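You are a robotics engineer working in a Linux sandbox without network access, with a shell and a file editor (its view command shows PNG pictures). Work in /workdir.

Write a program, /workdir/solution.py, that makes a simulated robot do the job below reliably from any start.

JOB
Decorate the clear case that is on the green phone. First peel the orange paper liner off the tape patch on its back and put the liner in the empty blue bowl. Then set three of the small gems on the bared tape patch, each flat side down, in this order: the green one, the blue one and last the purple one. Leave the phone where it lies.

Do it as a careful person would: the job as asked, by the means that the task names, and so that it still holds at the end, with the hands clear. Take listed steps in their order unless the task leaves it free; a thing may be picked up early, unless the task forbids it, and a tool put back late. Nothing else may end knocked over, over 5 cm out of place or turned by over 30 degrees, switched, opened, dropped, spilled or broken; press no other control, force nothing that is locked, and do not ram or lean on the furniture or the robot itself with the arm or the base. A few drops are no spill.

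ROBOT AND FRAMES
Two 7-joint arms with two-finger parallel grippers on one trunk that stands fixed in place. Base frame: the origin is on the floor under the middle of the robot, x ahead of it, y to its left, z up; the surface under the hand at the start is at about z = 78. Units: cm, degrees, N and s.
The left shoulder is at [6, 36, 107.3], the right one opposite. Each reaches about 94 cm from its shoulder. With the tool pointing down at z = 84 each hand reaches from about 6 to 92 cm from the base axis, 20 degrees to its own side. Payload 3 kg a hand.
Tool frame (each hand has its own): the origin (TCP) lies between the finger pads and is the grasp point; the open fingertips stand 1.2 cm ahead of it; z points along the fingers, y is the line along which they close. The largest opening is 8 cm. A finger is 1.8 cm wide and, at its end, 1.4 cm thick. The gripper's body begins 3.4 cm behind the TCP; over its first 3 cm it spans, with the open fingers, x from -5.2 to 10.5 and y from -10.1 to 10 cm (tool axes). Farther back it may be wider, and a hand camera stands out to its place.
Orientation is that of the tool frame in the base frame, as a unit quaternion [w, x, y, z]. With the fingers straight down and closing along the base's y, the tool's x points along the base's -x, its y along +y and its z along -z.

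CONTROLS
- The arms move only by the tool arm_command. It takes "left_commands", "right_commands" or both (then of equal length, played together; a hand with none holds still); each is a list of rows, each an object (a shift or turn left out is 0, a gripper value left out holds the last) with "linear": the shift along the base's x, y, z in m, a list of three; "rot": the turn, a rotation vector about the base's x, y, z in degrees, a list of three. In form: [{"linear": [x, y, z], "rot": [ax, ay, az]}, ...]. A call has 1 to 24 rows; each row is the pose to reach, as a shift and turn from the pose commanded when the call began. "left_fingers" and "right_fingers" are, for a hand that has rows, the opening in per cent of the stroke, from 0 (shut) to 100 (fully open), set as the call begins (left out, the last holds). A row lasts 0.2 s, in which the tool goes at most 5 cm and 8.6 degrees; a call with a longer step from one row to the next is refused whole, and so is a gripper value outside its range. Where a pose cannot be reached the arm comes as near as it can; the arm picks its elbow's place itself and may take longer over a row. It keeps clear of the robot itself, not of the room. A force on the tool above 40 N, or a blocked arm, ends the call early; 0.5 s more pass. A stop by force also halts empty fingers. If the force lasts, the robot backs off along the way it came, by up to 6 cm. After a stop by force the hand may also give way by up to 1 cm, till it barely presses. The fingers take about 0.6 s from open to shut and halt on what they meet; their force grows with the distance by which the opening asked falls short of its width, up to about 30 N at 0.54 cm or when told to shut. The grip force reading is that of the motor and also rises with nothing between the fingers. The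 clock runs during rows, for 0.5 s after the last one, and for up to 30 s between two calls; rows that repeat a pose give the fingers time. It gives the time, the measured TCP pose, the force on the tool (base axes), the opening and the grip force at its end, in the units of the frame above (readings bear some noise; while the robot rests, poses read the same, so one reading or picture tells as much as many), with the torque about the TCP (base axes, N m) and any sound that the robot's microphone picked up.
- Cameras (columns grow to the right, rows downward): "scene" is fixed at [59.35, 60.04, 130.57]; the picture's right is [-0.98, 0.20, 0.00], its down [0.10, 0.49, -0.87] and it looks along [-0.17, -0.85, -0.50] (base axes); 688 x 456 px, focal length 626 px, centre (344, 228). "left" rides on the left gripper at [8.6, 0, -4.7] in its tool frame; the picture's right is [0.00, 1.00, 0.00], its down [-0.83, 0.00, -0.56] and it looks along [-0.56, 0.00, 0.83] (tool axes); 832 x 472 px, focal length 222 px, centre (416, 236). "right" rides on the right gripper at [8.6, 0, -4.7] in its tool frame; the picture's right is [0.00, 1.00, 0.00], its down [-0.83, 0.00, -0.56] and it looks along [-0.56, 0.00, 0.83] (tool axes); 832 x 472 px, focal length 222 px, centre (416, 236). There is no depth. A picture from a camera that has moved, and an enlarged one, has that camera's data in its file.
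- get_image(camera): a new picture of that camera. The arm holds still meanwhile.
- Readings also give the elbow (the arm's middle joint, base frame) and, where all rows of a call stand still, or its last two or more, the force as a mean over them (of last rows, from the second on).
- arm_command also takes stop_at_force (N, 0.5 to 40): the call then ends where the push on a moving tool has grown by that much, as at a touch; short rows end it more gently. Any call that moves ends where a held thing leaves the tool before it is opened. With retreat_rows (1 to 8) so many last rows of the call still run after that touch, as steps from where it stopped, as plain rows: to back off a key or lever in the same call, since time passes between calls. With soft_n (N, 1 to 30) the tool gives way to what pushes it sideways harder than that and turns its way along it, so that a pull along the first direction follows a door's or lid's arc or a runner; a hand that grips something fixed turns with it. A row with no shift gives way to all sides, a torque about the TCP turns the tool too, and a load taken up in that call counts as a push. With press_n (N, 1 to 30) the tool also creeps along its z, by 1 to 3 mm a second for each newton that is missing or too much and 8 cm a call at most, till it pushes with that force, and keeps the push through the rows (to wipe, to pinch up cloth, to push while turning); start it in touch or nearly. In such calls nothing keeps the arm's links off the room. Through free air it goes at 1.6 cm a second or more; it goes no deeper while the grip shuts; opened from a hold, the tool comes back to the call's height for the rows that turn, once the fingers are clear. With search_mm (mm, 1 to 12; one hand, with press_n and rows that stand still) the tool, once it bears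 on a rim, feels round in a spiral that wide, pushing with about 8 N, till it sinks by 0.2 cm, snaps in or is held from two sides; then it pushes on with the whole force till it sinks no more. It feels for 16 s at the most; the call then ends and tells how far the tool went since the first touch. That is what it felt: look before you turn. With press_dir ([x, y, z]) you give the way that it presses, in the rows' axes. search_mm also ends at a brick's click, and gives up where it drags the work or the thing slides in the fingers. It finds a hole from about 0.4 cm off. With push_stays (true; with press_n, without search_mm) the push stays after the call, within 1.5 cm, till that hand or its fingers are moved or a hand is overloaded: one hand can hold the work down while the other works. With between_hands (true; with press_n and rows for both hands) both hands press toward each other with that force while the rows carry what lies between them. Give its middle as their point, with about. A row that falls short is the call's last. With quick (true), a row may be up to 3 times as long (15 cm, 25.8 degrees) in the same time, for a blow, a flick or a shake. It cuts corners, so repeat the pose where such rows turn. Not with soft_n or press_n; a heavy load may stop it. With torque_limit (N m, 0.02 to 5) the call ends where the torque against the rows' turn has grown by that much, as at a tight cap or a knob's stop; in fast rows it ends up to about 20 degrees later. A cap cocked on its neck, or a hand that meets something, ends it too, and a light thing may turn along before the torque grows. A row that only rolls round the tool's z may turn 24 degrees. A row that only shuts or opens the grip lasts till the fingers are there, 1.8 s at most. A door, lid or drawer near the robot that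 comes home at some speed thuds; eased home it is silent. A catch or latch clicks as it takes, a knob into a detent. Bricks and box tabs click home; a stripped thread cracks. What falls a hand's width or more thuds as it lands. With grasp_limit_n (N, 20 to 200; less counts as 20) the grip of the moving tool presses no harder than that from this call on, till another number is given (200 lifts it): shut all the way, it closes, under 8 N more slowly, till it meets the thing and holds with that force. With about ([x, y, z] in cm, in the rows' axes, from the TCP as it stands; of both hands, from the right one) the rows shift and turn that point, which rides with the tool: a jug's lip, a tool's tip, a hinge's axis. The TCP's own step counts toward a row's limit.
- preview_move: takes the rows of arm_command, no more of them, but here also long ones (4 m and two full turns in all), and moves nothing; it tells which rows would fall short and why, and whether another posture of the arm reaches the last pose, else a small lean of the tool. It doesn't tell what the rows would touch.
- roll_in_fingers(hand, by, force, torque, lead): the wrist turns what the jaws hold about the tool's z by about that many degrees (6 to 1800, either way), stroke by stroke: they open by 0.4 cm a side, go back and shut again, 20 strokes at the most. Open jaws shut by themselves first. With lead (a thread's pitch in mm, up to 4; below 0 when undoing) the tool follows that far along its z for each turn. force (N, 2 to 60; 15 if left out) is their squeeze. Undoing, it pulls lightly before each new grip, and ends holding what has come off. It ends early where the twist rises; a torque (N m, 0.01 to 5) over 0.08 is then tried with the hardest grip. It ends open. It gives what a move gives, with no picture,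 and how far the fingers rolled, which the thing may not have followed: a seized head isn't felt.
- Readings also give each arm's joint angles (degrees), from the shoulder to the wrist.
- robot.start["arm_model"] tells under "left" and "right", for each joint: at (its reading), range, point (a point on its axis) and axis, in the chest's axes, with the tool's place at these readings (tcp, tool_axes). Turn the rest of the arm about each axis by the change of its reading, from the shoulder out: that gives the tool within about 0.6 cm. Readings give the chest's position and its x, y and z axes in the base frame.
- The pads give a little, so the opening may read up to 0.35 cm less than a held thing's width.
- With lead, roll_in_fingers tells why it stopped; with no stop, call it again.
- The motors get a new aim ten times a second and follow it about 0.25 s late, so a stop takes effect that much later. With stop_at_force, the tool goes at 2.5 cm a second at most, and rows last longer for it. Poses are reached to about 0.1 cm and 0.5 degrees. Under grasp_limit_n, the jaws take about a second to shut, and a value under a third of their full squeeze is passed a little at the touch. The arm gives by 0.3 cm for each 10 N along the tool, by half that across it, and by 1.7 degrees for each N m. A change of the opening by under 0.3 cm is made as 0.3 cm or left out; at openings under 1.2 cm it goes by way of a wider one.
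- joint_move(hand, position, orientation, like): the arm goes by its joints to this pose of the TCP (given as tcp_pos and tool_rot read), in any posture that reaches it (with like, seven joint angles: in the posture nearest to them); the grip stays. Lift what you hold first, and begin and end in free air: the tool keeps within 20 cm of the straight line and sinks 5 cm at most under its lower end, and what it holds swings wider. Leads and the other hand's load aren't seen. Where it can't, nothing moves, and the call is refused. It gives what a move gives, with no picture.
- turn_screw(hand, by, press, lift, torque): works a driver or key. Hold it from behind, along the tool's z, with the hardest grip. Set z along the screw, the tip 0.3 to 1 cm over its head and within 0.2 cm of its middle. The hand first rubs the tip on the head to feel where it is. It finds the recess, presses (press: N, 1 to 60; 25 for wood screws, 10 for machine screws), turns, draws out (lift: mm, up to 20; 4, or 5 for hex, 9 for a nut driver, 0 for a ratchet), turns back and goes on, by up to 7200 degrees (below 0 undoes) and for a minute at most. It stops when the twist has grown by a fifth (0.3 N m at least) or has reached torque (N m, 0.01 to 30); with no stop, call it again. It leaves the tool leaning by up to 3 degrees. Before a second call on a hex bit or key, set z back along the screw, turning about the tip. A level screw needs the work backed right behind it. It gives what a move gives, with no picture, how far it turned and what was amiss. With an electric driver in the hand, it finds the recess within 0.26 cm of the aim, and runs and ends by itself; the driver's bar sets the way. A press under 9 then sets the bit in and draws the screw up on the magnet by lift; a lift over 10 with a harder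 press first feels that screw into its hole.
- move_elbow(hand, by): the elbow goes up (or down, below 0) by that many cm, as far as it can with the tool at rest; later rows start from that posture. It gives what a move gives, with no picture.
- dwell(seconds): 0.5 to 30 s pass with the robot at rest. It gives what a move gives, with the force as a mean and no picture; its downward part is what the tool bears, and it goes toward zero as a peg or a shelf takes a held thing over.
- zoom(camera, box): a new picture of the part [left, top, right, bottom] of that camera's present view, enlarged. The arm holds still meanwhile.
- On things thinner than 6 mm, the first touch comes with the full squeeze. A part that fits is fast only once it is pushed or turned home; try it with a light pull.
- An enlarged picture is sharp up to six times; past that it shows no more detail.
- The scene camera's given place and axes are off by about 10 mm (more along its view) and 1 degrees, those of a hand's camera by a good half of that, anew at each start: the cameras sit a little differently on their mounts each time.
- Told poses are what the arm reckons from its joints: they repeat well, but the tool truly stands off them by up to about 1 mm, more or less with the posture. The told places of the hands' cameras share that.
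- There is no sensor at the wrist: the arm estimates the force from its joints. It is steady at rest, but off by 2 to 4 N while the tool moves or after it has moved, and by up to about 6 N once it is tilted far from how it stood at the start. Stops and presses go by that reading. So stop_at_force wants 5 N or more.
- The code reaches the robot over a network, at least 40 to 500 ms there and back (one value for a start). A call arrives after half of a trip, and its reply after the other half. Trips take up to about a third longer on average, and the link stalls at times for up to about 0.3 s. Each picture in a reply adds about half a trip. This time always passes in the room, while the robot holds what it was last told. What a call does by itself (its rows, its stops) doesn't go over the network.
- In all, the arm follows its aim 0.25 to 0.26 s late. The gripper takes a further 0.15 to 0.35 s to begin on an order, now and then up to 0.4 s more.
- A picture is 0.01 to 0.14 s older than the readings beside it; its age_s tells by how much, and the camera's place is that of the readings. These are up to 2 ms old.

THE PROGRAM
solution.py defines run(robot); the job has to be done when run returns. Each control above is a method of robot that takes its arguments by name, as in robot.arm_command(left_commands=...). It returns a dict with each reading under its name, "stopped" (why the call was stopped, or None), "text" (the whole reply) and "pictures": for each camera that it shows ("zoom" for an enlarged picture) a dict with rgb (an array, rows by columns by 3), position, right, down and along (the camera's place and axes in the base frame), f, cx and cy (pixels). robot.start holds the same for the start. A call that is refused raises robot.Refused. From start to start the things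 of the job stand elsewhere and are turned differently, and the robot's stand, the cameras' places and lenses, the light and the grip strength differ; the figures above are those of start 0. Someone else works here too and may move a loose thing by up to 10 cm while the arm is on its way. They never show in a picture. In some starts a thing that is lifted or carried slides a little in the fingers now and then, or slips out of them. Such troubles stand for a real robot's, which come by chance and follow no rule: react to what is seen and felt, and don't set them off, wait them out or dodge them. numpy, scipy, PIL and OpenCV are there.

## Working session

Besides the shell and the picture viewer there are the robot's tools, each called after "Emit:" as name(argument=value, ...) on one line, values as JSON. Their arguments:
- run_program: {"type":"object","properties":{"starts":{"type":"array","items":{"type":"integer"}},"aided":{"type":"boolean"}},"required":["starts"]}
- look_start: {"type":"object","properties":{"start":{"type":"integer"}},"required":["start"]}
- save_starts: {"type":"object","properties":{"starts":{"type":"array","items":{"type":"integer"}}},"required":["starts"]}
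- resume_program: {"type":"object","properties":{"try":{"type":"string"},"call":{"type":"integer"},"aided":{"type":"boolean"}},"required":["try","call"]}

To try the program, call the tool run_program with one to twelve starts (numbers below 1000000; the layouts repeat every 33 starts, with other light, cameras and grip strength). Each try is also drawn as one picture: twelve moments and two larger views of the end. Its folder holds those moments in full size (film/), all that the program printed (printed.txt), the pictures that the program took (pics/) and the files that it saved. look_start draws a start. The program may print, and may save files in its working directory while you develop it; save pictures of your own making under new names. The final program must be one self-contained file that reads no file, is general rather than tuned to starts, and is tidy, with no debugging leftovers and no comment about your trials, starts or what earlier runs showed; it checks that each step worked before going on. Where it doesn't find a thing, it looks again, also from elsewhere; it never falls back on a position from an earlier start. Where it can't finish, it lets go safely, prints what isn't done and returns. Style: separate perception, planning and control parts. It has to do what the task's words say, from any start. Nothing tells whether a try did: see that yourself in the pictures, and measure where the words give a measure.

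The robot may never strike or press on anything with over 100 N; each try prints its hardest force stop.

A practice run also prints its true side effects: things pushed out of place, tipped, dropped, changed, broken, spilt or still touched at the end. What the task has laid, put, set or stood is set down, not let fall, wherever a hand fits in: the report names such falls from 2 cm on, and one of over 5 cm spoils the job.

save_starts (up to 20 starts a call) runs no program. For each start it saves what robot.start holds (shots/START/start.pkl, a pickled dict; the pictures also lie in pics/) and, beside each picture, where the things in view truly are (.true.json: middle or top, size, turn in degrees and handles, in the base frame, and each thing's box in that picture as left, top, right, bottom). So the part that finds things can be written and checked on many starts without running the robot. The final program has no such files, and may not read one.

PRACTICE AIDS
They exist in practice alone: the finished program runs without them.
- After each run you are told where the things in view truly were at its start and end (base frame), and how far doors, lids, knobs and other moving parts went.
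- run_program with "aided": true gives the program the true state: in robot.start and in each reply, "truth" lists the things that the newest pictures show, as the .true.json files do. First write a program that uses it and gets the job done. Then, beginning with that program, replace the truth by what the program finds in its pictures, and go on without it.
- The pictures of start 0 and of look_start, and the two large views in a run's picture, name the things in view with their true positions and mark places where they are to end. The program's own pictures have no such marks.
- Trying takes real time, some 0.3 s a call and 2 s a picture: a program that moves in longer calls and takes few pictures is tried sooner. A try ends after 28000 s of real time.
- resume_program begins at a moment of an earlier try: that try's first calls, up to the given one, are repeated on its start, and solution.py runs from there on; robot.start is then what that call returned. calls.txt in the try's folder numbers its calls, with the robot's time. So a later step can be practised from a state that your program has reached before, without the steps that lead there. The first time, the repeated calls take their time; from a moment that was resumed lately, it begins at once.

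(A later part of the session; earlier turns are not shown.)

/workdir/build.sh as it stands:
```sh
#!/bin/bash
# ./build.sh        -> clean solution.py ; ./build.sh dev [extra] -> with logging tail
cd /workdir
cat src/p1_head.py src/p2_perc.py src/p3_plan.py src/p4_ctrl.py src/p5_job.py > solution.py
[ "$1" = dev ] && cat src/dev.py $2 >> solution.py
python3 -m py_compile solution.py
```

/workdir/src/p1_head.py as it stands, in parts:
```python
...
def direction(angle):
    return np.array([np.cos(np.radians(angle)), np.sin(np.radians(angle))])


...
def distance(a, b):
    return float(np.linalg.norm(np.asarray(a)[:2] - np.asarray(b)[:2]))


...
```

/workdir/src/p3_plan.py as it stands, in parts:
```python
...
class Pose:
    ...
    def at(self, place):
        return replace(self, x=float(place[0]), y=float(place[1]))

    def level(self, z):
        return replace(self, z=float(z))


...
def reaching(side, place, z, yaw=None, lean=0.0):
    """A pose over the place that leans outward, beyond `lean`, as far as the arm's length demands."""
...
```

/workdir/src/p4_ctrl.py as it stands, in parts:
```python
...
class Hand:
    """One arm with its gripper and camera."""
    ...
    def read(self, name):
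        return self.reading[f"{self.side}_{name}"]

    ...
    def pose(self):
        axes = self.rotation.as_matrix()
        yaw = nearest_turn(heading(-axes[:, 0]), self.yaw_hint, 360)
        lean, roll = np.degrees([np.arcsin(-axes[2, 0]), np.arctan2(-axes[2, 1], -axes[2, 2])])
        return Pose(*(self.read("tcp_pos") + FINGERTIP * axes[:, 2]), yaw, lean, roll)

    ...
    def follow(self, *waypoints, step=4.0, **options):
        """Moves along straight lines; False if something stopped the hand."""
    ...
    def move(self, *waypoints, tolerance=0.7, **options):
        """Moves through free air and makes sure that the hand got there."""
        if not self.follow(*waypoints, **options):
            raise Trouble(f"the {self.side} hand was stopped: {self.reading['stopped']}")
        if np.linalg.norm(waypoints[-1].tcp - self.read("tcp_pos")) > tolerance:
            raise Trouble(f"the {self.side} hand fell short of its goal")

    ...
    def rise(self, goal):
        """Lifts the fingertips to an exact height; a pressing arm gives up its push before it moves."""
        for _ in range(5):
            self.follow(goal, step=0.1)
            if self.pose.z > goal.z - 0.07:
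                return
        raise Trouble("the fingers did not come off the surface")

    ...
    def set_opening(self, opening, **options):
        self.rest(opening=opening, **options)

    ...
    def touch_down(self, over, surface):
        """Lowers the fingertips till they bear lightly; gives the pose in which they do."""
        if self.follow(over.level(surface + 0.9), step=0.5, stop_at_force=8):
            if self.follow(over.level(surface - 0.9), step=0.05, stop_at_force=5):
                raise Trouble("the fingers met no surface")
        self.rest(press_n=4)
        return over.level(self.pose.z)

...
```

Emit:
run_program(starts=[25,26,29,30,31,32,61], aided=false)

```text
start 25: the program ran to its end; ended at 336 s after 183 calls; force stops 2, the hardest at 48 N; side effects: none; picture: runs/040_start25/film.png
truly, at the start (base frame, cm): orange tape liner middle [68.6, 9.9, 79.0], its own corners [[63.1, 12.1, 79.0], [63.5, 7.0, 79.0], [74.0, 7.8, 79.0], [73.6, 12.9, 79.0]], 100% lying open; soaking bowl middle [45.7, -2.0, 81.0], turned -126.0 degrees; flat-back gem middle [78.3, -4.7, 78.2], turned 100.0 degrees; taped case back top [68.7, 10.0, 79.0], turned -86.0 degrees; flat-back gem middle [44.5, 42.8, 78.2], turned -160.0 degrees; flat-back gem middle [43.1, 16.7, 78.2], turned 150.0 degrees; denim phone case middle [72.0, -23.5, 78.9], turned -89.0 degrees; yellow backdrop board middle [71.5, -28.5, 78.2], turned -91.0 degrees; spoon middle [60.5, 46.0, 78.9], turned -82.0 degrees; denim pocket middle [67.2, -36.1, 78.6], its own corners [[63.0, -32.6, 78.5], [62.3, -38.6, 78.5], [67.2, -39.8, 78.8], [68.1, -32.6, 78.7]], 77% lying open; clear phone case middle [69.9, 10.1, 78.5], turned -86.0 degrees; water bead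 pouch middle [69.7, 21.4, 78.6]; phone middle [69.9, 10.1, 78.5], turned -86.0 degrees; brass jeans button middle [77.0, -36.5, 78.6], turned -90.0 degrees; flat-back gem middle [92.1, -8.1, 78.6], turned -39.0 degrees; flat-back gem middle [93.5, -12.3, 78.6], turned -90.0 degrees
truly, at the end (base frame, cm): orange tape liner middle [45.1, -1.7, 80.0], its own corners [[42.7, 1.8, 80.7], [42.4, 0.7, 80.4], [46.7, -6.7, 80.1], [49.5, -2.6, 79.2]], 50% lying open; soaking bowl middle [45.7, -2.0, 81.0], turned -126.0 degrees; flat-back gem middle [66.1, 9.8, 79.3], turned 79.0 degrees; taped case back top [69.1, 10.1, 79.0], turned -84.0 degrees; flat-back gem middle [69.0, 9.9, 79.3], turned -175.0 degrees; flat-back gem middle [72.0, 10.4, 79.3], turned -174.0 degrees; left filming lamp switch middle [42.8, -70.9, 110.3], turned to 7.0 degrees (shut -7.0, open 7.0); glue gun plug middle [60.0, -69.2, 93.4], turned 180.0 degrees; loaded glue stick middle [69.8, -56.4, 90.7], slid to 0.0 (shut 0.0, open 4.6); spoon middle [60.5, 46.0, 78.9], turned -82.0 degrees
truly, parts that move: loaded glue stick slides from 0 (shut) to 46 (open) mm: 0 at the start, 0 to 0 on the way, 0 at the end; rubber roll turns from 0 (shut) to 360 (open) degrees: 0 at the start, 0 to 0 on the way, 0 at the end; phone power key slides from 0 (shut) to 0 (open) mm: -0 at the start, -0 to -0 on the way, -0 at the end; phone volume down key slides from 0 (shut) to 0 (open) mm: -0 at the start, -0 to -0 on the way, -0 at the end; phone volume up key slides from 0 (shut) to 0 (open) mm: -0 at the start, -0 to -0 on the way, -0 at the end; kitchen scale tare button slides from 0 (shut) to 2 (open) mm: -0 at the start, -0 to -0 on the way, -0 at the end; left filming lamp switch turns from -7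 (shut) to 7 (open) degrees: 7 at the start, 7 to 7 on the way, 7 at the end
The liner is in the bowl and the gems are on the tape.

start 26: the program ran to its end; ended at 326 s after 185 calls; force stops 0; side effects: none; picture: runs/040_start26/film.png
truly, at the start (base frame, cm): orange tape liner middle [63.6, 4.9, 79.0], its own corners [[58.2, 7.1, 79.0], [58.5, 2.0, 79.0], [69.0, 2.8, 79.0], [68.6, 7.9, 79.0]], 100% lying open; soaking bowl middle [38.0, -18.0, 81.0], turned -82.0 degrees; flat-back gem middle [75.6, -3.4, 78.2], turned -89.0 degrees; taped case back top [63.7, 5.0, 79.0], turned -86.0 degrees; flat-back gem middle [51.1, 20.4, 78.2], turned -102.0 degrees; flat-back gem middle [53.3, 6.4, 78.2], turned -156.0 degrees; water bead pouch middle [64.7, 16.4, 78.6]; denim phone case middle [67.0, -28.5, 78.9], turned -89.0 degrees; spoon middle [55.5, 41.0, 78.9], turned -82.0 degrees; yellow backdrop board middle [66.5, -33.5, 78.2], turned -91.0 degrees; denim pocket middle [62.2, -41.2, 78.6], its own corners [[58.0, -37.6, 78.5], [57.3, -43.6, 78.5], [62.2, -44.8, 78.8], [63.1, -37.6, 78.7]], 77% lying open; clear phone case middle [64.9, 5.1, 78.5], turned -86.0 degrees; bead bowl middle [69.0, 41.0, 80.8], turned -90.0 degrees; phone middle [64.9, 5.1, 78.5], turned -86.0 degrees; brass jeans button middle [72.0, -41.5, 78.6], turned -90.0 degrees; charging pad middle [88.0, 28.5, 78.4], turned -90.0 degrees
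truly, at the end (base frame, cm): orange tape liner middle [38.4, -18.1, 81.0], its own corners [[36.6, -14.8, 78.7], [35.8, -14.4, 79.6], [38.5, -23.5, 81.6], [42.9, -20.9, 82.2]], 74% lying open; soaking bowl middle [38.0, -18.0, 81.0], turned -82.0 degrees; flat-back gem middle [60.2, 5.0, 79.3], turned -107.0 degrees; taped case back top [63.1, 5.1, 79.0], turned -87.0 degrees; flat-back gem middle [63.1, 5.1, 79.3], turned -71.0 degrees; flat-back gem middle [66.1, 5.2, 79.3], turned -121.0 degrees; glue gun plug middle [55.0, -74.2, 93.4], turned 180.0 degrees; loaded glue stick middle [64.8, -61.4, 90.7], slid to 0.0 (shut 0.0, open 4.6); glue gun switch middle [70.6, -60.4, 89.0], slid to -0.0 (shut 0.0, open 0.8); spoon middle [55.5, 41.0, 78.9], turned -82.0 degrees; glue gun middle [68.2, -60.8, 84.2], turned 10.0 degrees
truly, parts that move: loaded glue stick slides from 0 (shut) to 46 (open) mm: 0 at the start, 0 to 0 on the way, 0 at the end; glue gun switch slides from 0 (shut) to 8 (open) mm: -0 at the start, -0 to -0 on the way, -0 at the end; rubber roll turns from 0 (shut) to 360 (open) degrees: 0 at the start, 0 to 0 on the way, 0 at the end; phone power key slides from 0 (shut) to 0 (open) mm: -0 at the start, -0 to -0 on the way, -0 at the end; power key cover slides from 0 (shut) to 1 (open) mm: -0 at the start, -0 to -0 on the way, -0 at the end; phone volume down key slides from 0 (shut) to 0 (open) mm: -0 at the start, -0 to -0 on the way, -0 at the end; phone volume up key slides from 0 (shut) to 0 (open) mm: -0 at the start, -0 to -0 on the way, -0 at the end
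The liner is in the bowl and the gems are on the tape.

start 29: the program ran to its end; ended at 339 s after 184 calls; force stops 0; side effects: none; picture: runs/040_start29/film.png
truly, at the start (base frame, cm): orange tape liner middle [63.6, -0.1, 79.0], its own corners [[58.2, 2.1, 79.0], [58.5, -3.0, 79.0], [69.0, -2.2, 79.0], [68.6, 2.9, 79.0]], 100% lying open; soaking bowl middle [38.7, -18.5, 81.0], turned -120.0 degrees; flat-back gem middle [75.9, -11.3, 78.2], turned -59.0 degrees; taped case back top [63.7, 0.0, 79.0], turned -86.0 degrees; flat-back gem middle [27.4, 19.3, 78.2], turned 69.0 degrees; flat-back gem middle [32.1, -2.1, 78.2], turned 83.0 degrees; denim phone case middle [67.0, -33.5, 78.9], turned -89.0 degrees; yellow backdrop board middle [66.5, -38.5, 78.2], turned -91.0 degrees; denim pocket middle [62.2, -46.2, 78.6], its own corners [[58.0, -42.6, 78.5], [57.3, -48.6, 78.5], [62.2, -49.8, 78.8], [63.1, -42.6, 78.7]], 77% lying open; brass jeans button middle [72.0, -46.5, 78.6], turned -90.0 degrees; spoon middle [55.5, 36.0, 78.9], turned -82.0 degrees; water bead pouch middle [64.7, 11.4, 78.6]; loaded glue stick middle [64.8, -66.4, 90.7], slid to 0.0 (shut 0.0, open 4.6); glue gun switch middle [70.5, -65.4, 89.0], slid to -0.0 (shut 0.0, open 0.8); bead bowl middle [69.0, 36.0, 80.8], turned -90.0 degrees; glue gun middle [68.2, -65.8, 84.2], turned 10.0 degrees
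truly, at the end (base frame, cm): orange tape liner middle [38.8, -18.7, 80.8], its own corners [[37.3, -15.2, 78.7], [36.2, -14.9, 79.8], [38.3, -24.0, 81.6], [43.0, -22.0, 81.9]], 73% lying open; soaking bowl middle [38.7, -18.5, 81.0], turned -120.0 degrees; flat-back gem middle [60.2, 0.0, 79.3], turned -73.0 degrees; taped case back top [63.2, 0.0, 79.0], turned -86.0 degrees; flat-back gem middle [63.2, 0.0, 79.3], turned 76.0 degrees; flat-back gem middle [66.0, 0.2, 79.3], turned 146.0 degrees; loaded glue stick middle [64.8, -66.4, 90.7], slid to 0.0 (shut 0.0, open 4.6); glue gun plug middle [55.0, -79.2, 93.4], turned 180.0 degrees; glue gun switch middle [70.5, -65.4, 89.0], slid to -0.0 (shut 0.0, open 0.8); denim pocket middle [62.2, -46.2, 78.6], its own corners [[58.0, -42.6, 78.5], [57.3, -48.6, 78.5], [62.2, -49.8, 78.8], [63.1, -42.6, 78.7]], 77% lying open; spoon middle [55.5, 36.0, 78.9], turned -82.0 degrees
truly, parts that move: loaded glue stick slides from 0 (shut) to 46 (open) mm: 0 at the start, 0 to 0 on the way, 0 at the end; glue gun switch slides from 0 (shut) to 8 (open) mm: -0 at the start, -0 to -0 on the way, -0 at the end; rubber roll turns from 0 (shut) to 360 (open) degrees: 0 at the start, 0 to 0 on the way, 0 at the end; phone power key slides from 0 (shut) to 0 (open) mm: -0 at the start, -0 to -0 on the way, -0 at the end; power key cover slides from 0 (shut) to 1 (open) mm: -0 at the start, -0 to -0 on the way, -0 at the end; phone volume up key slides from 0 (shut) to 0 (open) mm: -0 at the start, -0 to -0 on the way, -0 at the end; phone volume down key slides from 0 (shut) to 0 (open) mm: -0 at the start, -0 to -0 on the way, -0 at the end
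The liner is in the bowl and the gems are on the tape.

start 30: the program ran to its end; ended at 316 s after 184 calls; force stops 0; side effects: none; picture: runs/040_start30/film.png
truly, at the start (base frame, cm): orange tape liner middle [58.6, 4.9, 79.0], its own corners [[53.2, 7.1, 79.0], [53.5, 2.0, 79.0], [64.0, 2.8, 79.0], [63.6, 7.9, 79.0]], 100% lying open; soaking bowl middle [33.2, 0.5, 81.0], turned -144.0 degrees; flat-back gem middle [72.7, -9.7, 78.2], turned 136.0 degrees; taped case back top [58.7, 5.0, 79.0], turned -86.0 degrees; flat-back gem middle [21.8, 17.2, 78.2], turned -148.0 degrees; flat-back gem middle [44.7, 11.9, 78.2], turned -70.0 degrees; denim phone case middle [62.0, -28.5, 78.9], turned -89.0 degrees; water bead pouch middle [59.7, 16.4, 78.6]; yellow backdrop board middle [61.5, -33.5, 78.2], turned -91.0 degrees; spoon middle [50.5, 41.0, 78.9], turned -82.0 degrees; clear phone case middle [59.9, 5.1, 78.5], turned -86.0 degrees; phone middle [59.9, 5.1, 78.5], turned -86.0 degrees; bead bowl middle [64.0, 41.0, 80.8], turned -90.0 degrees; denim pocket middle [57.2, -41.2, 78.6], its own corners [[53.0, -37.6, 78.5], [52.3, -43.6, 78.5], [57.2, -44.8, 78.8], [58.1, -37.6, 78.7]], 77% lying open; brass jeans button middle [67.0, -41.5, 78.6], turned -90.0 degrees; flat-back gem middle [82.1, -13.2, 78.6], turned -39.0 degrees
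truly, at the end (base frame, cm): orange tape liner middle [33.5, 0.7, 80.7], its own corners [[31.0, 3.6, 82.0], [30.1, 4.1, 80.0], [35.0, -4.3, 80.3], [38.5, -0.9, 81.5]], 61% lying open; soaking bowl middle [33.2, 0.5, 81.0], turned -144.0 degrees; flat-back gem middle [55.3, 4.6, 79.3], turned 112.0 degrees; taped case back top [58.2, 4.9, 79.0], turned -87.0 degrees; flat-back gem middle [58.2, 4.8, 79.3], turned -145.0 degrees; flat-back gem middle [61.1, 5.0, 79.3], turned -68.0 degrees; loaded glue stick middle [59.8, -61.4, 90.7], slid to 0.0 (shut 0.0, open 4.6); glue gun plug middle [50.0, -74.2, 93.4], turned 180.0 degrees; glue gun middle [63.2, -60.8, 84.2], turned 10.0 degrees; spoon middle [50.5, 41.0, 78.9], turned -82.0 degrees; denim pocket middle [57.2, -41.2, 78.6], its own corners [[53.0, -37.6, 78.5], [52.3, -43.6, 78.5], [57.2, -44.8, 78.8], [58.1, -37.6, 78.7]], 77% lying open; glue gun trigger middle [64.2, -60.7, 82.7], slid to -0.0 (shut 0.0, open 1.1); bead bowl middle [64.0, 41.0, 80.8], turned -90.0 degrees
truly, parts that move: loaded glue stick slides from 0 (shut) to 46 (open) mm: 0 at the start, 0 to 0 on the way, 0 at the end; glue gun switch slides from 0 (shut) to 8 (open) mm: -0 at the start, -0 to -0 on the way, -0 at the end; glue gun trigger slides from 0 (shut) to 11 (open) mm: -0 at the start, -0 to -0 on the way, -0 at the end; rubber roll turns from 0 (shut) to 360 (open) degrees: 0 at the start, 0 to 0 on the way, 0 at the end; phone power key slides from 0 (shut) to 0 (open) mm: -0 at the start, -0 to -0 on the way, -0 at the end; phone volume down key slides from 0 (shut) to 0 (open) mm: -0 at the start, -0 to -0 on the way, -0 at the end; phone volume up key slides from 0 (shut) to 0 (open) mm: -0 at the start, -0 to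 -0 on the way, -0 at the end; volume down key cover slides from 0 (shut) to 1 (open) mm: -0 at the start, -0 to -0 on the way, -0 at the end
The liner is in the bowl and the gems are on the tape.

start 31: the program ran to its end; ended at 391 s after 186 calls; force stops 0; side effects: none; picture: runs/040_start31/film.png
truly, at the start (base frame, cm): orange tape liner middle [68.6, -0.1, 79.0], its own corners [[63.1, 2.1, 79.0], [63.5, -3.0, 79.0], [74.0, -2.2, 79.0], [73.6, 2.9, 79.0]], 100% lying open; soaking bowl middle [47.1, -31.0, 81.0], turned 51.0 degrees; flat-back gem middle [71.0, -14.4, 78.2], turned 116.0 degrees; taped case back top [68.7, 0.0, 79.0], turned -86.0 degrees; flat-back gem middle [47.0, 28.5, 78.2], turned 155.0 degrees; flat-back gem middle [36.5, -3.1, 78.2], turned -100.0 degrees; spoon middle [60.5, 36.0, 78.9], turned -82.0 degrees; bead bowl middle [74.0, 36.0, 80.8], turned -90.0 degrees; denim phone case middle [72.0, -33.5, 78.9], turned -89.0 degrees; water bead pouch middle [69.7, 11.4, 78.6]; yellow backdrop board middle [71.5, -38.5, 78.2], turned -91.0 degrees; denim pocket middle [67.2, -46.1, 78.6], its own corners [[63.0, -42.6, 78.5], [62.3, -48.6, 78.5], [67.2, -49.8, 78.8], [68.1, -42.6, 78.7]], 77% lying open; dry beads jar lid middle [91.0, 39.0, 83.0], turned -90.0 degrees; clear phone case middle [69.9, 0.1, 78.5], turned -86.0 degrees; phone middle [69.9, 0.1, 78.5], turned -86.0 degrees; brass jeans button middle [77.0, -46.5, 78.6], turned -90.0 degrees
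truly, at the end (base frame, cm): orange tape liner middle [47.1, -30.6, 81.1], its own corners [[42.3, -29.4, 80.3], [43.3, -31.0, 80.7], [51.7, -33.6, 81.0], [51.7, -28.6, 80.4]], 63% lying open; soaking bowl middle [47.1, -31.0, 81.0], turned 51.0 degrees; flat-back gem middle [65.3, -0.7, 79.3], turned 114.0 degrees; taped case back top [68.5, -0.2, 79.0], turned -84.0 degrees; flat-back gem middle [68.2, -0.3, 79.3], turned 175.0 degrees; flat-back gem middle [71.1, 0.1, 79.3], turned -39.0 degrees; loaded glue stick middle [69.8, -66.4, 90.7], slid to 0.0 (shut 0.0, open 4.6); glue gun plug middle [60.0, -79.2, 93.4], turned 180.0 degrees
truly, parts that move: kitchen scale tare button slides from 0 (shut) to 2 (open) mm: -0 at the start, -0 to -0 on the way, -0 at the end; loaded glue stick slides from 0 (shut) to 46 (open) mm: 0 at the start, 0 to 0 on the way, 0 at the end; rubber roll turns from 0 (shut) to 360 (open) degrees: 0 at the start, 0 to 0 on the way, 0 at the end; phone power key slides from 0 (shut) to 0 (open) mm: -0 at the start, -0 to -0 on the way, -0 at the end; glue gun switch slides from 0 (shut) to 8 (open) mm: -0 at the start, -0 to -0 on the way, -0 at the end
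The liner is in the bowl and the gems are on the tape.

start 32: the program ran to its end; ended at 374 s after 208 calls; force stops 0; side effects: none; picture: runs/040_start32/film.png
truly, at the start (base frame, cm): orange tape liner middle [68.6, 4.9, 79.0], its own corners [[63.1, 7.1, 79.0], [63.5, 2.0, 79.0], [74.0, 2.8, 79.0], [73.6, 7.9, 79.0]], 100% lying open; soaking bowl middle [38.4, 7.7, 81.0], turned 141.0 degrees; flat-back gem middle [68.9, -4.3, 78.2], turned -120.0 degrees; taped case back top [68.7, 5.0, 79.0], turned -86.0 degrees; flat-back gem middle [44.5, 25.8, 78.2], turned -156.0 degrees; flat-back gem middle [56.6, 1.5, 78.2], turned 74.0 degrees; spoon middle [60.5, 41.0, 78.9], turned -82.0 degrees; denim phone case middle [72.0, -28.5, 78.9], turned -89.0 degrees; yellow backdrop board middle [71.5, -33.5, 78.2], turned -91.0 degrees; denim pocket middle [67.2, -41.1, 78.6], its own corners [[63.0, -37.6, 78.5], [62.3, -43.6, 78.5], [67.2, -44.8, 78.8], [68.1, -37.6, 78.7]], 77% lying open; water bead pouch middle [69.7, 16.4, 78.6]; clear phone case middle [69.9, 5.1, 78.5], turned -86.0 degrees; phone middle [69.9, 5.1, 78.5], turned -86.0 degrees; bead bowl middle [74.0, 41.0, 80.8], turned -90.0 degrees; brass jeans button middle [77.0, -41.5, 78.6], turned -90.0 degrees
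truly, at the end (base frame, cm): orange tape liner middle [39.2, 8.3, 80.9], its own corners [[35.5, 5.6, 78.7], [38.7, 3.4, 79.6], [43.6, 10.3, 83.1], [39.4, 13.3, 82.7]], 82% lying open; soaking bowl middle [38.4, 7.7, 81.0], turned 141.0 degrees; flat-back gem middle [65.9, 4.8, 79.3], turned -143.0 degrees; taped case back top [68.8, 5.0, 79.0], turned -86.0 degrees; flat-back gem middle [68.8, 5.0, 79.3], turned -141.0 degrees; flat-back gem middle [71.8, 5.3, 79.3], turned 111.0 degrees; glue gun plug middle [60.0, -74.2, 93.4], turned 180.0 degrees; loaded glue stick middle [69.8, -61.4, 90.7], slid to 0.0 (shut 0.0, open 4.6)
truly, parts that move: loaded glue stick slides from 0 (shut) to 46 (open) mm: 0 at the start, 0 to 0 on the way, 0 at the end; rubber roll turns from 0 (shut) to 360 (open) degrees: 0 at the start, 0 to 0 on the way, 0 at the end; phone power key slides from 0 (shut) to 0 (open) mm: -0 at the start, -0 to -0 on the way, -0 at the end; phone volume down key slides from 0 (shut) to 0 (open) mm: -0 at the start, -0 to -0 on the way, -0 at the end
Trying again: the fingers missed the green gem.
Trying again: the green gem has moved.
The liner is in the bowl and the gems are on the tape.

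start 61: the program ran to its end; ended at 351 s after 180 calls; force stops 0; side effects: none; picture: runs/040_start61/film.png
truly, at the start (base frame, cm): orange tape liner middle [68.6, 4.9, 79.0], its own corners [[63.2, 7.1, 79.0], [63.5, 2.0, 79.0], [74.0, 2.8, 79.0], [73.6, 7.9, 79.0]], 100% lying open; soaking bowl middle [39.9, -25.7, 81.0], turned 174.0 degrees; flat-back gem middle [63.9, -2.5, 78.2], turned 3.0 degrees; taped case back top [68.7, 5.0, 79.0], turned -86.0 degrees; flat-back gem middle [42.1, 35.0, 78.2], turned 174.0 degrees; flat-back gem middle [43.0, -1.0, 78.2], turned -139.0 degrees; denim phone case middle [72.0, -28.5, 78.9], turned -89.0 degrees; water bead pouch middle [69.7, 16.4, 78.6]; yellow backdrop board middle [71.5, -33.5, 78.2], turned -91.0 degrees; spoon middle [60.5, 41.0, 78.9], turned -82.0 degrees; denim pocket middle [67.2, -41.2, 78.6], its own corners [[63.0, -37.6, 78.5], [62.3, -43.6, 78.5], [67.2, -44.8, 78.8], [68.1, -37.6, 78.7]], 77% lying open; clear phone case middle [69.9, 5.1, 78.5], turned -86.0 degrees; bead bowl middle [74.0, 41.0, 80.8], turned -90.0 degrees; phone middle [69.9, 5.1, 78.5], turned -86.0 degrees; brass jeans button middle [77.0, -41.5, 78.6], turned -90.0 degrees; flat-back gem middle [92.1, -13.2, 78.6], turned -39.0 degrees
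truly, at the end (base frame, cm): orange tape liner middle [39.7, -25.5, 81.0], its own corners [[37.7, -21.2, 81.2], [36.7, -22.3, 82.5], [40.5, -30.9, 80.6], [44.4, -27.8, 80.2]], 60% lying open; soaking bowl middle [39.9, -25.7, 81.0], turned 174.0 degrees; flat-back gem middle [65.6, 4.6, 79.3], turned 78.0 degrees; taped case back top [68.5, 4.8, 79.0], turned -85.0 degrees; flat-back gem middle [68.4, 4.9, 79.3], turned -175.0 degrees; flat-back gem middle [71.2, 5.1, 79.3], turned -89.0 degrees; glue gun plug middle [60.0, -74.2, 93.4], turned 180.0 degrees; loaded glue stick middle [69.8, -61.4, 90.7], slid to 0.0 (shut 0.0, open 4.6)
truly, parts that move: loaded glue stick slides from 0 (shut) to 46 (open) mm: 0 at the start, 0 to 0 on the way, 0 at the end; rubber roll turns from 0 (shut) to 360 (open) degrees: 0 at the start, 0 to 0 on the way, 0 at the end; phone power key slides from 0 (shut) to 0 (open) mm: -0 at the start, -0 to -0 on the way, -0 at the end; power key cover slides from 0 (shut) to 1 (open) mm: -0 at the start, -0 to -0 on the way, -0 at the end; phone volume up key slides from 0 (shut) to 0 (open) mm: -0 at the start, -0 to -0 on the way, -0 at the end; kitchen scale tare button slides from 0 (shut) to 2 (open) mm: -0 at the start, -0 to -0 on the way, -0 at the end
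The liner is in the bowl and the gems are on the tape.
```

```bash
cd /workdir && cp solution.py tmp/solution_v040.py; python3 -c "
from PIL import Image
im=Image.open('runs/040_start32/film.png'); print(im.size)"
```

```text
(1280, 1000)
```

View /workdir/runs/040_start32/film.png

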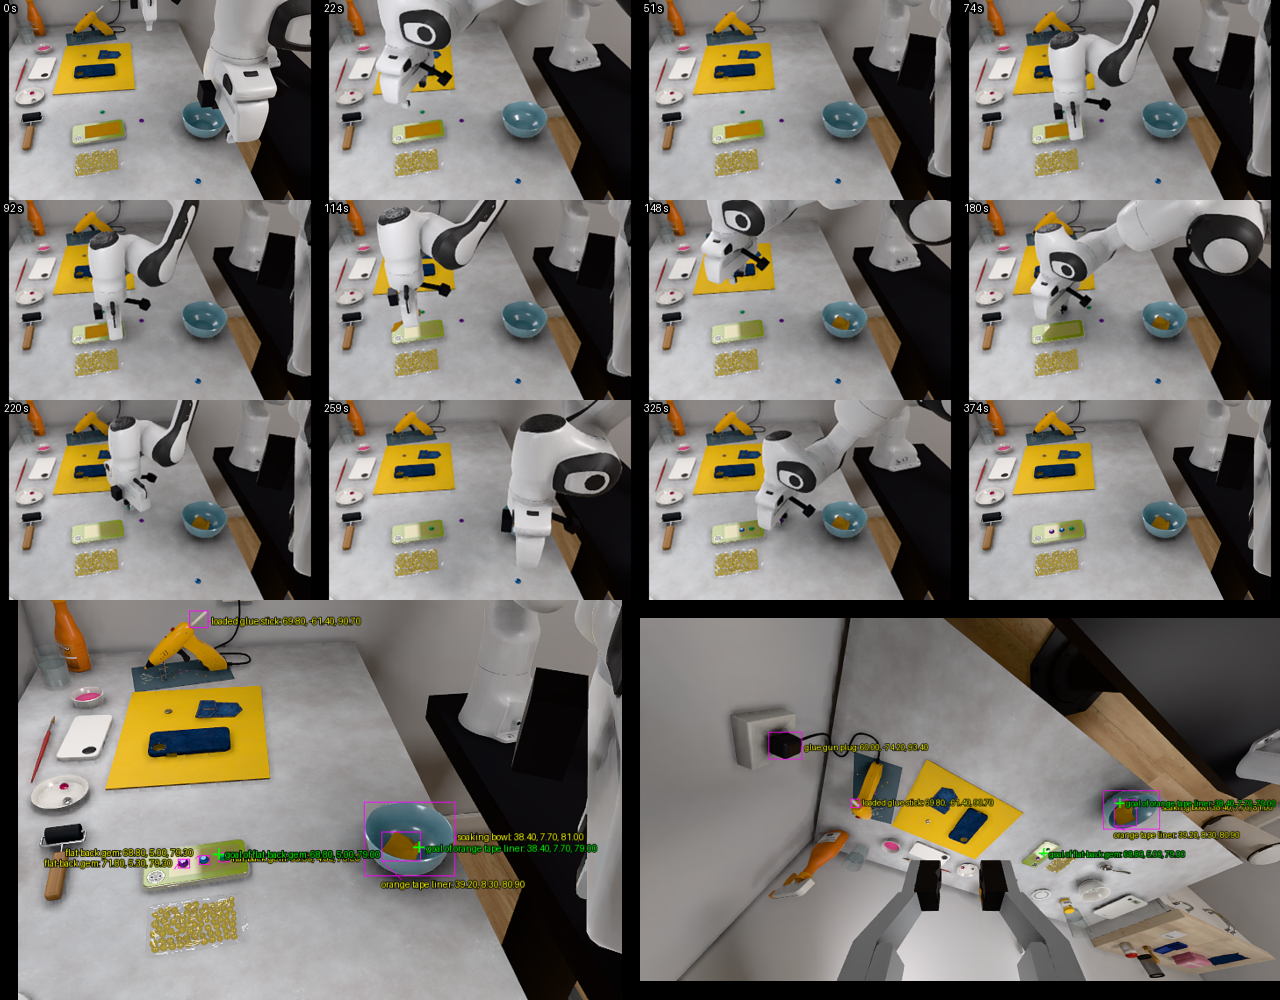

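```bash
cd /workdir && python3 - <<'E'
import json,glob
d=json.load(open('shots/0/pics/000_scene.true.json')) if glob.glob('shots/0/pics/000_scene.true.json') else json.load(open(glob.glob('shots/0/**/*scene*.true.json',recursive=True)[0]))
L=d if isinstance(d,list) else d.get('things',d)
for t in L:
    if any(k in t['name'] for k in ('taped','liner','gem')): print(t)
E
cat > tmp/e_flip.py <<'E'


def run(robot):
    h = Hand(robot, "left"); h.yaw_hint = -53; h.asked_opening = 1.55
    rng = np.random.default_rng(1)
    g = np.array([33.7, -1.2])
    def truth(look=False):
        r = robot.get_image(camera='left') if look else h.reading
        return min([t for t in r.get('truth', []) if t['name'] == 'flat-back gem'] or [dict(centre=[0, 0, 0], tilt=-1)], key=lambda t: distance(t['centre'], g))
    def st(t=None): t = t or truth(); return f"{t['centre'][2]}/{t['tilt']}"
    truth(True)
    h.follow(h.pose.level(78.05), step=0.2); h.set_opening(2.7); h.follow(h.pose.level(84.5))
    cases = [(r, o) for o in (1.9, 1.55) for r in (0.72, 0.66, 0.6, 0.52)]
    for k, (r, o) in enumerate(cases):
        t = truth(True); g = np.array(t['centre'][:2])
        if t['tilt'] < 150: print('upright', t); break
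        p = reaching('left', g, 78, -53 + rng.uniform(-18, 18))
        h.move(p.level(80), opening=2.7); c = h.touch_down(p, 78)
        for w in (2.35, 2.0, 1.65, 2.05): h.set_opening(w)
        s = st(); h.rise(c.level(c.z + 0.8)); h.set_opening(2.5); h.set_opening(o)
        off = h.read('finger_gap') / 2 - r
        q = c.at(c.place - off * direction(c.yaw + 90))
        h.follow(q.level(c.z + 0.65), step=0.1)
        for z in (0.45, 0.35, 0.25, 0.15, 0.05, -0.05):
            h.follow(q.level(c.z + z), step=0.04, stop_at_force=12); s += f' | {h.pose.z - c.z:.2f} ' + st()
        gap = h.read('finger_gap')
        h.set_opening(2.7); h.follow(q.level(84.5))
        print((r, o, gap), s, 'end', st(truth(True)))
E
./build.sh dev tmp/e_flip.py
```

```text
{'name': 'orange tape liner', 'centre': [68.6, -0.1, 79.0], 'corners': [[74.0, -2.2, 79.0], [73.6, 2.9, 79.0], [63.1, 2.1, 79.0], [63.5, -3.0, 79.0]], 'top_z': 79.0, 'own_corners': [[63.1, 2.1, 79.0], [63.5, -3.0, 79.0], [74.0, -2.2, 79.0], [73.6, 2.9, 79.0]], 'lies_open': 1.0, 'box': [133, 357, 228, 403]}
{'name': 'flat-back gem', 'centre': [61.7, -8.4, 78.2], 'size': [1.6, 1.5, 0.5], 'yaw': 21.0, 'tilt': 0, 'foot_top_z': [78.0, 78.5], 'box': [232, 329, 244, 338]}
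{'name': 'taped case back', 'top': [68.7, 0.0, 79.0], 'size': [7.8, 12.4], 'yaw': -86.0}
{'name': 'flat-back gem', 'centre': [39.6, 1.8, 78.2], 'size': [1.6, 1.5, 0.5], 'yaw': 6.0, 'tilt': 0, 'foot_top_z': [78.0, 78.5], 'box': [417, 360, 430, 370]}
{'name': 'flat-back gem', 'centre': [55.6, -4.5, 78.2], 'size': [1.6, 1.5, 0.5], 'yaw': -76.0, 'tilt': 0, 'foot_top_z': [78.0, 78.5], 'box': [282, 343, 294, 352]}
```

Emit:
resume_program(try="runs/033_start19", call=174, aided=true)

```text
start 19: the program ran to its end; ended at 386 s after 50 calls; force stops 1, the hardest at 40 N; side effects: gem tipped; picture: runs/041_start19/film.png
truly, at the start (base frame, cm): orange tape liner middle [63.6, -0.1, 79.0], its own corners [[58.1, 2.1, 79.0], [58.5, -3.0, 79.0], [69.0, -2.2, 79.0], [68.6, 2.9, 79.0]], 100% lying open; soaking bowl middle [38.7, -33.4, 81.0], turned -158.0 degrees; flat-back gem middle [72.4, -9.6, 78.2], turned -122.0 degrees; taped case back top [63.7, 0.0, 79.0], turned -86.0 degrees; flat-back gem middle [31.4, 2.3, 78.2], turned -25.0 degrees; flat-back gem middle [33.7, -1.2, 78.2], turned -99.0 degrees; water bead pouch middle [64.7, 11.4, 78.6]; denim phone case middle [67.0, -33.5, 78.9], turned -89.0 degrees; bead bowl middle [69.0, 36.0, 80.8], turned -90.0 degrees; clear phone case middle [64.9, 0.1, 78.5], turned -86.0 degrees; phone middle [64.9, 0.1, 78.5], turned -86.0 degrees; yellow backdrop board middle [66.5, -38.5, 78.2], turned -91.0 degrees; denim pocket middle [62.2, -46.1, 78.6], its own corners [[58.0, -42.6, 78.5], [57.3, -48.6, 78.5], [62.2, -49.8, 78.8], [63.1, -42.6, 78.7]], 77% lying open; spoon middle [55.5, 36.0, 78.9], turned -82.0 degrees; charging pad middle [88.0, 23.5, 78.4], turned -90.0 degrees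; rubber hand roller middle [85.1, -2.1, 78.8], turned -86.0 degrees
truly, at the end (base frame, cm): orange tape liner middle [38.1, -34.0, 80.2], its own corners [[36.1, -29.8, 80.2], [34.6, -31.0, 80.8], [39.5, -38.8, 81.3], [43.1, -35.3, 80.2]], 77% lying open; soaking bowl middle [38.7, -33.4, 81.0], turned -158.0 degrees; flat-back gem middle [61.5, -0.2, 79.3], turned -142.0 degrees; taped case back top [64.4, 0.0, 79.0], turned -87.0 degrees; flat-back gem middle [64.4, -0.1, 79.3], turned -106.0 degrees; flat-back gem middle [33.6, -1.2, 78.6], turned -24.0 degrees; clear phone case middle [65.6, 0.1, 78.5], turned -87.0 degrees; phone middle [65.6, 0.1, 78.5], turned -87.0 degrees; water bead pouch middle [64.7, 11.4, 78.6]; loaded glue stick middle [64.8, -66.4, 90.7], slid to 0.0 (shut 0.0, open 4.6); glue gun plug middle [55.0, -79.2, 93.4], turned 180.0 degrees; spoon middle [55.5, 36.0, 78.9], turned -82.0 degrees; denim pocket middle [62.2, -46.1, 78.6], its own corners [[58.0, -42.6, 78.5], [57.3, -48.6, 78.5], [62.2, -49.8, 78.8], [63.1, -42.6, 78.7]], 77% lying open
truly, parts that move: loaded glue stick slides from 0 (shut) to 46 (open) mm: 0 at the start, 0 to 0 on the way, 0 at the end
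(0.72, 1.9, 1.89) 78.2/180 | 0.46 78.2/180 | 0.36 78.2/180 | 0.26 78.2/180 | 0.17 78.2/180 | 0.06 78.2/180 | -0.03 78.2/180 end 78.2/180
(0.66, 1.9, 1.89) 78.2/180 | 0.52 78.2/180 | 0.44 78.3/175 | 0.05 78.6/113 | 0.20 78.6/113 | 0.07 78.6/113 | 0.00 78.6/113 end 78.6/113
upright {'name': 'flat-back gem', 'centre': [33.6, -1.2, 78.6], 'size': [1.6, 1.5, 0.5], 'yaw': -24.0, 'tilt': 113, 'foot_top_z': [77.5, 79.7]}
```

```bash
cd /workdir
cat > tmp/e_flip.py <<'E'


def run(robot):
    h = Hand(robot, "left"); h.yaw_hint = -53; h.asked_opening = 1.55
    rng = np.random.default_rng(2)
    g = np.array([33.7, -1.2])
    def truth(look=False):
        r = robot.get_image(camera='left') if look else h.reading
        return min([t for t in r.get('truth', []) if t['name'] == 'flat-back gem'] or [dict(centre=[0, 0, 0], tilt=-1)], key=lambda t: distance(t['centre'], g))
    def st(t=None): t = t or truth(); return f"{t['tilt']}"
    truth(True)
    h.follow(h.pose.level(78.05), step=0.2); h.set_opening(2.7); h.follow(h.pose.level(84.5))
    cases = [(r, o) for o in (1.9, 2.4) for r in (0.69, 0.66, 0.63, 0.6, 0.55, 0.5)] + [(0.64, 1.9)] * 2
    for k, (r, o) in enumerate(cases):
        t = truth(True); g = np.array(t['centre'][:2])
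        if t['tilt'] < 150: print('upright', t); break
        p = reaching('left', g, 78, -53 + rng.uniform(-18, 18))
        h.move(p.level(80), opening=2.7); c = h.touch_down(p, 78)
        for w in (2.35, 2.0, 1.65, 2.05): h.set_opening(w)
        s = st(); h.rise(c.level(c.z + 0.8)); h.set_opening(3.0); h.set_opening(o)
        off = h.read('finger_gap') / 2 - r
        side = direction(c.yaw + 90)
        q = c.at(c.place - off * side)
        h.follow(q.level(c.z + 0.65), step=0.1)
        h.follow(q.level(c.z + 0.15), step=0.04, stop_at_force=12); s += f' | {h.pose.z - c.z:.2f} ' + st() + (' STOP' if h.reading['stopped'] else '')
        gap = h.read('finger_gap')
        h.set_opening(3.4); h.follow(q.level(c.z + 1.0), step=0.2); t = truth()
        s += f" open {t['tilt']} at {(np.array(t['centre'][:2]) - c.place) @ side:.1f}"
        way = 1 if k >= len(cases) - 2 else -1
        h.follow(q.at(q.place + way * 2.4 * side).level(c.z + 1.0), step=0.15); s += ' swept ' + st()
        h.follow(h.pose.level(84.5))
        t = truth(True)
        print((r, o, gap), s, 'end', st(t), f"at {(np.array(t['centre'][:2]) - c.place) @ side:.1f}")
E
./build.sh dev tmp/e_flip.py
```

```text
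(no output)
```

Emit:
resume_program(try="runs/033_start19", call=174, aided=true)

```text
start 19: the program ran to its end; ended at 834 s after 284 calls; force stops 0; side effects: gem tipped; picture: runs/042_start19/film.png
truly, at the start (base frame, cm): orange tape liner middle [63.6, -0.1, 79.0], its own corners [[58.1, 2.1, 79.0], [58.5, -3.0, 79.0], [69.0, -2.2, 79.0], [68.6, 2.9, 79.0]], 100% lying open; soaking bowl middle [38.7, -33.4, 81.0], turned -158.0 degrees; flat-back gem middle [72.4, -9.6, 78.2], turned -122.0 degrees; taped case back top [63.7, 0.0, 79.0], turned -86.0 degrees; flat-back gem middle [31.4, 2.3, 78.2], turned -25.0 degrees; flat-back gem middle [33.7, -1.2, 78.2], turned -99.0 degrees; water bead pouch middle [64.7, 11.4, 78.6]; denim phone case middle [67.0, -33.5, 78.9], turned -89.0 degrees; bead bowl middle [69.0, 36.0, 80.8], turned -90.0 degrees; clear phone case middle [64.9, 0.1, 78.5], turned -86.0 degrees; phone middle [64.9, 0.1, 78.5], turned -86.0 degrees; yellow backdrop board middle [66.5, -38.5, 78.2], turned -91.0 degrees; denim pocket middle [62.2, -46.1, 78.6], its own corners [[58.0, -42.6, 78.5], [57.3, -48.6, 78.5], [62.2, -49.8, 78.8], [63.1, -42.6, 78.7]], 77% lying open; spoon middle [55.5, 36.0, 78.9], turned -82.0 degrees; charging pad middle [88.0, 23.5, 78.4], turned -90.0 degrees; rubber hand roller middle [85.1, -2.1, 78.8], turned -86.0 degrees
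truly, at the end (base frame, cm): orange tape liner middle [38.1, -34.0, 80.2], its own corners [[36.1, -29.8, 80.2], [34.6, -31.0, 80.8], [39.5, -38.8, 81.3], [43.1, -35.3, 80.2]], 77% lying open; soaking bowl middle [38.7, -33.4, 81.0], turned -158.0 degrees; flat-back gem middle [61.5, -0.2, 79.3], turned -142.0 degrees; taped case back top [64.4, 0.0, 79.0], turned -87.0 degrees; flat-back gem middle [64.4, -0.1, 79.3], turned -106.0 degrees; flat-back gem middle [32.3, -2.2, 78.6], turned -31.0 degrees; clear phone case middle [65.6, 0.1, 78.5], turned -87.0 degrees; phone middle [65.6, 0.1, 78.5], turned -87.0 degrees; water bead pouch middle [64.7, 11.4, 78.6]; loaded glue stick middle [64.8, -66.4, 90.7], slid to 0.0 (shut 0.0, open 4.6); glue gun plug middle [55.0, -79.2, 93.4], turned 180.0 degrees; spoon middle [55.5, 36.0, 78.9], turned -82.0 degrees; denim pocket middle [62.2, -46.1, 78.6], its own corners [[58.0, -42.6, 78.5], [57.3, -48.6, 78.5], [62.2, -49.8, 78.8], [63.1, -42.6, 78.7]], 77% lying open
truly, parts that move: loaded glue stick slides from 0 (shut) to 46 (open) mm: 0 at the start, 0 to 0 on the way, 0 at the end
(0.69, 1.9, 1.89) 180 | 0.19 180 open 180 at -0.2 swept 180 end 180 at -0.2
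(0.66, 1.9, 1.89) 180 | 0.19 113 open 113 at 0.3 swept 180 end 180 at -0.3
(0.63, 1.9, 1.9) 180 | 0.17 180 open 180 at -0.4 swept 180 end 180 at -0.4
(0.6, 1.9, 1.9) 180 | 0.43 172 open 180 at 0.2 swept 180 end 180 at 0.2
(0.55, 1.9, 1.92) 180 | 0.47 178 open 180 at 0.4 swept 180 end 180 at 0.4
(0.5, 1.9, 1.89) 180 | 0.48 175 open 180 at 0.1 swept 180 end 180 at 0.1
(0.69, 2.4, 2.38) -1 | 0.07 180 open 180 at -0.1 swept 180 end 180 at -0.1
(0.66, 2.4, 2.38) 180 | 0.16 180 open 180 at -0.1 swept 180 end 180 at -0.1
(0.63, 2.4, 2.4) 180 | 0.12 127 open 180 at -0.5 swept 180 end 180 at -0.5
(0.6, 2.4, 2.4) 180 | 0.20 180 open 180 at -0.8 swept 180 end 180 at -0.8
(0.55, 2.4, 2.38) 180 | 0.13 113 open 113 at 0.1 swept 180 end 180 at -0.3
(0.5, 2.4, 2.36) 180 | 0.46 175 open 180 at 0.1 swept 180 end 180 at 0.1
(0.64, 1.9, 1.85) 180 | 0.09 116 open 180 at -0.3 swept 180 end 180 at -0.3
(0.64, 1.9, 1.94) 180 | 0.22 113 open 113 at 0.2 swept 113 end 113 at 0.7
```

```bash
cd /workdir && cat > tmp/e_flip.py <<'E'


def run(robot):
    h = Hand(robot, "left"); h.yaw_hint = -53; h.asked_opening = 1.55
    rng = np.random.default_rng(2)
    g = np.array([33.7, -1.2])
    def truth(look=False):
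        r = robot.get_image(camera='left') if look else h.reading
        return min([t for t in r.get('truth', []) if t['name'] == 'flat-back gem'] or [dict(centre=[0, 0, 0], tilt=-1)], key=lambda t: distance(t['centre'], g))
    def st(t=None): t = t or truth(); return f"{t['tilt']}"
    truth(True)
    h.follow(h.pose.level(78.05), step=0.2); h.set_opening(2.7); h.follow(h.pose.level(84.5))
    cases = [(r, o) for o in (1.6, 1.5, 1.7) for r in (0.69, 0.66, 0.63, 0.6, 0.57) for _ in range(2)]
    for k, (r, o) in enumerate(cases):
        t = truth(True); g = np.array(t['centre'][:2])
        if t['tilt'] < 150: print('upright', t); break
        p = reaching('left', g, 78, -53 + rng.uniform(-18, 18))
        h.move(p.level(80), opening=2.7); c = h.touch_down(p, 78)
        for w in (2.3, 1.95, 1.6, 2.05): h.set_opening(w)
        s = ''; h.rise(c.level(c.z + 0.8)); h.set_opening(o)
        off = h.read('finger_gap') / 2 - r
        side = direction(c.yaw + 90)
        q = c.at(c.place - off * side)
        h.follow(q.level(c.z + 0.65), step=0.1)
        h.follow(q.level(c.z + 0.15), step=0.04, stop_at_force=12); s += f' | {h.pose.z - c.z:.2f} ' + st() + (' STOP' if h.reading['stopped'] else '')
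        gap = h.read('finger_gap')
        h.set_opening(3.4); h.follow(q.level(c.z + 1.0), step=0.2); t = truth()
        s += f" open {t['tilt']}"
        if t['tilt'] < 150: h.follow(q.at(q.place - 2.4 * side).level(c.z + 1.0), step=0.15)
        h.follow(h.pose.level(84.5))
        print((r, o, gap), s)
E
./build.sh dev tmp/e_flip.py
```

```text
(no output)
```

Emit:
resume_program(try="runs/033_start19", call=174, aided=true)

```text
start 19: the program ran to its end; ended at 385 s after 42 calls; force stops 0; side effects: gem tipped; picture: runs/043_start19/film.png
truly, at the start (base frame, cm): orange tape liner middle [63.6, -0.1, 79.0], its own corners [[58.1, 2.1, 79.0], [58.5, -3.0, 79.0], [69.0, -2.2, 79.0], [68.6, 2.9, 79.0]], 100% lying open; soaking bowl middle [38.7, -33.4, 81.0], turned -158.0 degrees; flat-back gem middle [72.4, -9.6, 78.2], turned -122.0 degrees; taped case back top [63.7, 0.0, 79.0], turned -86.0 degrees; flat-back gem middle [31.4, 2.3, 78.2], turned -25.0 degrees; flat-back gem middle [33.7, -1.2, 78.2], turned -99.0 degrees; water bead pouch middle [64.7, 11.4, 78.6]; denim phone case middle [67.0, -33.5, 78.9], turned -89.0 degrees; bead bowl middle [69.0, 36.0, 80.8], turned -90.0 degrees; clear phone case middle [64.9, 0.1, 78.5], turned -86.0 degrees; phone middle [64.9, 0.1, 78.5], turned -86.0 degrees; yellow backdrop board middle [66.5, -38.5, 78.2], turned -91.0 degrees; denim pocket middle [62.2, -46.1, 78.6], its own corners [[58.0, -42.6, 78.5], [57.3, -48.6, 78.5], [62.2, -49.8, 78.8], [63.1, -42.6, 78.7]], 77% lying open; spoon middle [55.5, 36.0, 78.9], turned -82.0 degrees; charging pad middle [88.0, 23.5, 78.4], turned -90.0 degrees; rubber hand roller middle [85.1, -2.1, 78.8], turned -86.0 degrees
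truly, at the end (base frame, cm): 
truly, parts that move: loaded glue stick slides from 0 (shut) to 46 (open) mm: 0 at the start, 0 to 0 on the way, 0 at the end
(0.69, 1.6, 1.6)  | 0.14 113 open 113
(0.69, 1.6, 1.56)  | 0.10 -1 open -1
upright {'centre': [0, 0, 0], 'tilt': -1}
```

```bash
cd /workdir && tail -22 runs/043_start19/log.txt | cut -c1-200; ls runs/043_start19/pics | tail -3
```

```text
  341.8 l n4 op3.40  -> 33.44,-1.19,78.14 y-62 l-0.0 gap 3.38 gf 0.1 F [0.6, -0.9, -1.7]  
  343.5 l n5   -> 33.47,-1.17,79.05 y-62 l-0.0 gap 3.38 gf 0.1 F [-0.6, -1.7, -1.6]  
  347.3 l n16   -> 31.38,-2.23,78.97 y-62 l-0.0 gap 3.38 gf 0.0 F [0.8, -2.1, -2.1]  
  348.4 l n2   -> 31.45,-2.23,84.53 y-62 l-0.1 gap 3.38 gf 0.0 F [0.3, -1.8, -0.8]  
  350.3 l n2 op2.70  -> 32.90,-1.25,79.91 y-60 l0.1 gap 2.69 gf 0.0 F [1.2, -2.4, -1.1]  
  351.6 l n3  {'stop_at_force': 8} -> 32.92,-1.22,79.01 y-60 l0.1 gap 2.69 gf 0.1 F [0.2, 1.1, -0.9]  
  356.6 l n24  {'stop_at_force': 5} -> 32.92,-1.14,77.99 y-60 l-0.0 gap 2.69 gf 0.1 F [0.6, -0.7, -1.8] eft hand): the force on the tool changed by as much as was asked; the  
  358.1 l n4  {'press_n': 4} -> 32.92,-1.15,77.99 y-60 l0.1 gap 2.67 gf 0.0 F [1.9, 0.6, 3.5]  
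  359.7 l n4 op2.30  -> 32.90,-1.17,77.98 y-60 l-0.0 gap 2.28 gf 0.1 F [-1.4, 0.7, 4.3]  
  361.2 l n4 op1.95  -> 32.89,-1.18,77.98 y-60 l-0.0 gap 1.97 gf 0.4 F [-1.0, 1.5, 4.4]  
  362.7 l n4 op1.60  -> 32.89,-1.19,77.98 y-60 l-0.0 gap 1.56 gf 0.2 F [-1.4, 1.7, 4.2]  
  365.0 l n4 op2.05  -> 32.89,-1.19,77.99 y-60 l-0.0 gap 2.07 gf 0.2 F [-0.4, 0.7, -2.0]  
  367.5 l n9   -> 32.84,-1.22,78.64 y-60 l-0.0 gap 2.07 gf 0.1 F [0.2, 0.2, -0.2]  
  368.5 l n2   -> 32.95,-1.21,78.71 y-60 l-0.0 gap 2.07 gf 0.0 F [-0.2, -1.4, -2.2]  
  369.4 l n1   -> 32.85,-1.16,78.85 y-60 l-0.0 gap 2.07 gf 0.0 F [-1.1, -0.7, -1.3]  
  371.3 l n4 op1.60  -> 32.83,-1.17,78.85 y-60 l-0.0 gap 1.56 gf 0.0 F [-0.6, -1.0, -2.0]  
  372.6 l n3   -> 32.83,-1.18,78.63 y-60 l-0.0 gap 1.56 gf 0.0 F [0.4, -0.5, -0.4]  
  375.9 l n13  {'stop_at_force': 12} -> 32.82,-1.29,78.09 y-60 l-0.0 gap 1.56 gf 0.1 F [-0.4, -1.4, 0.3]  
  377.9 l n4 op3.40  -> 32.82,-1.29,78.09 y-60 l-0.0 gap 3.37 gf 0.0 F [-0.2, -1.4, 0.4]  
  379.6 l n5   -> 32.84,-1.20,79.04 y-60 l-0.0 gap 3.37 gf 0.1 F [0.3, -1.6, -1.5]  
  383.7 l n17   -> 30.80,-2.50,78.96 y-60 l-0.0 gap 3.37 gf 0.0 F [-1.9, 0.4, -0.3]  
  384.7 l n2   -> 30.79,-2.44,84.46 y-60 l0.1 gap 3.37 gf 0.1 F [0.5, 0.6, -2.3]  
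234_left.png
254_left.json
254_left.png
```

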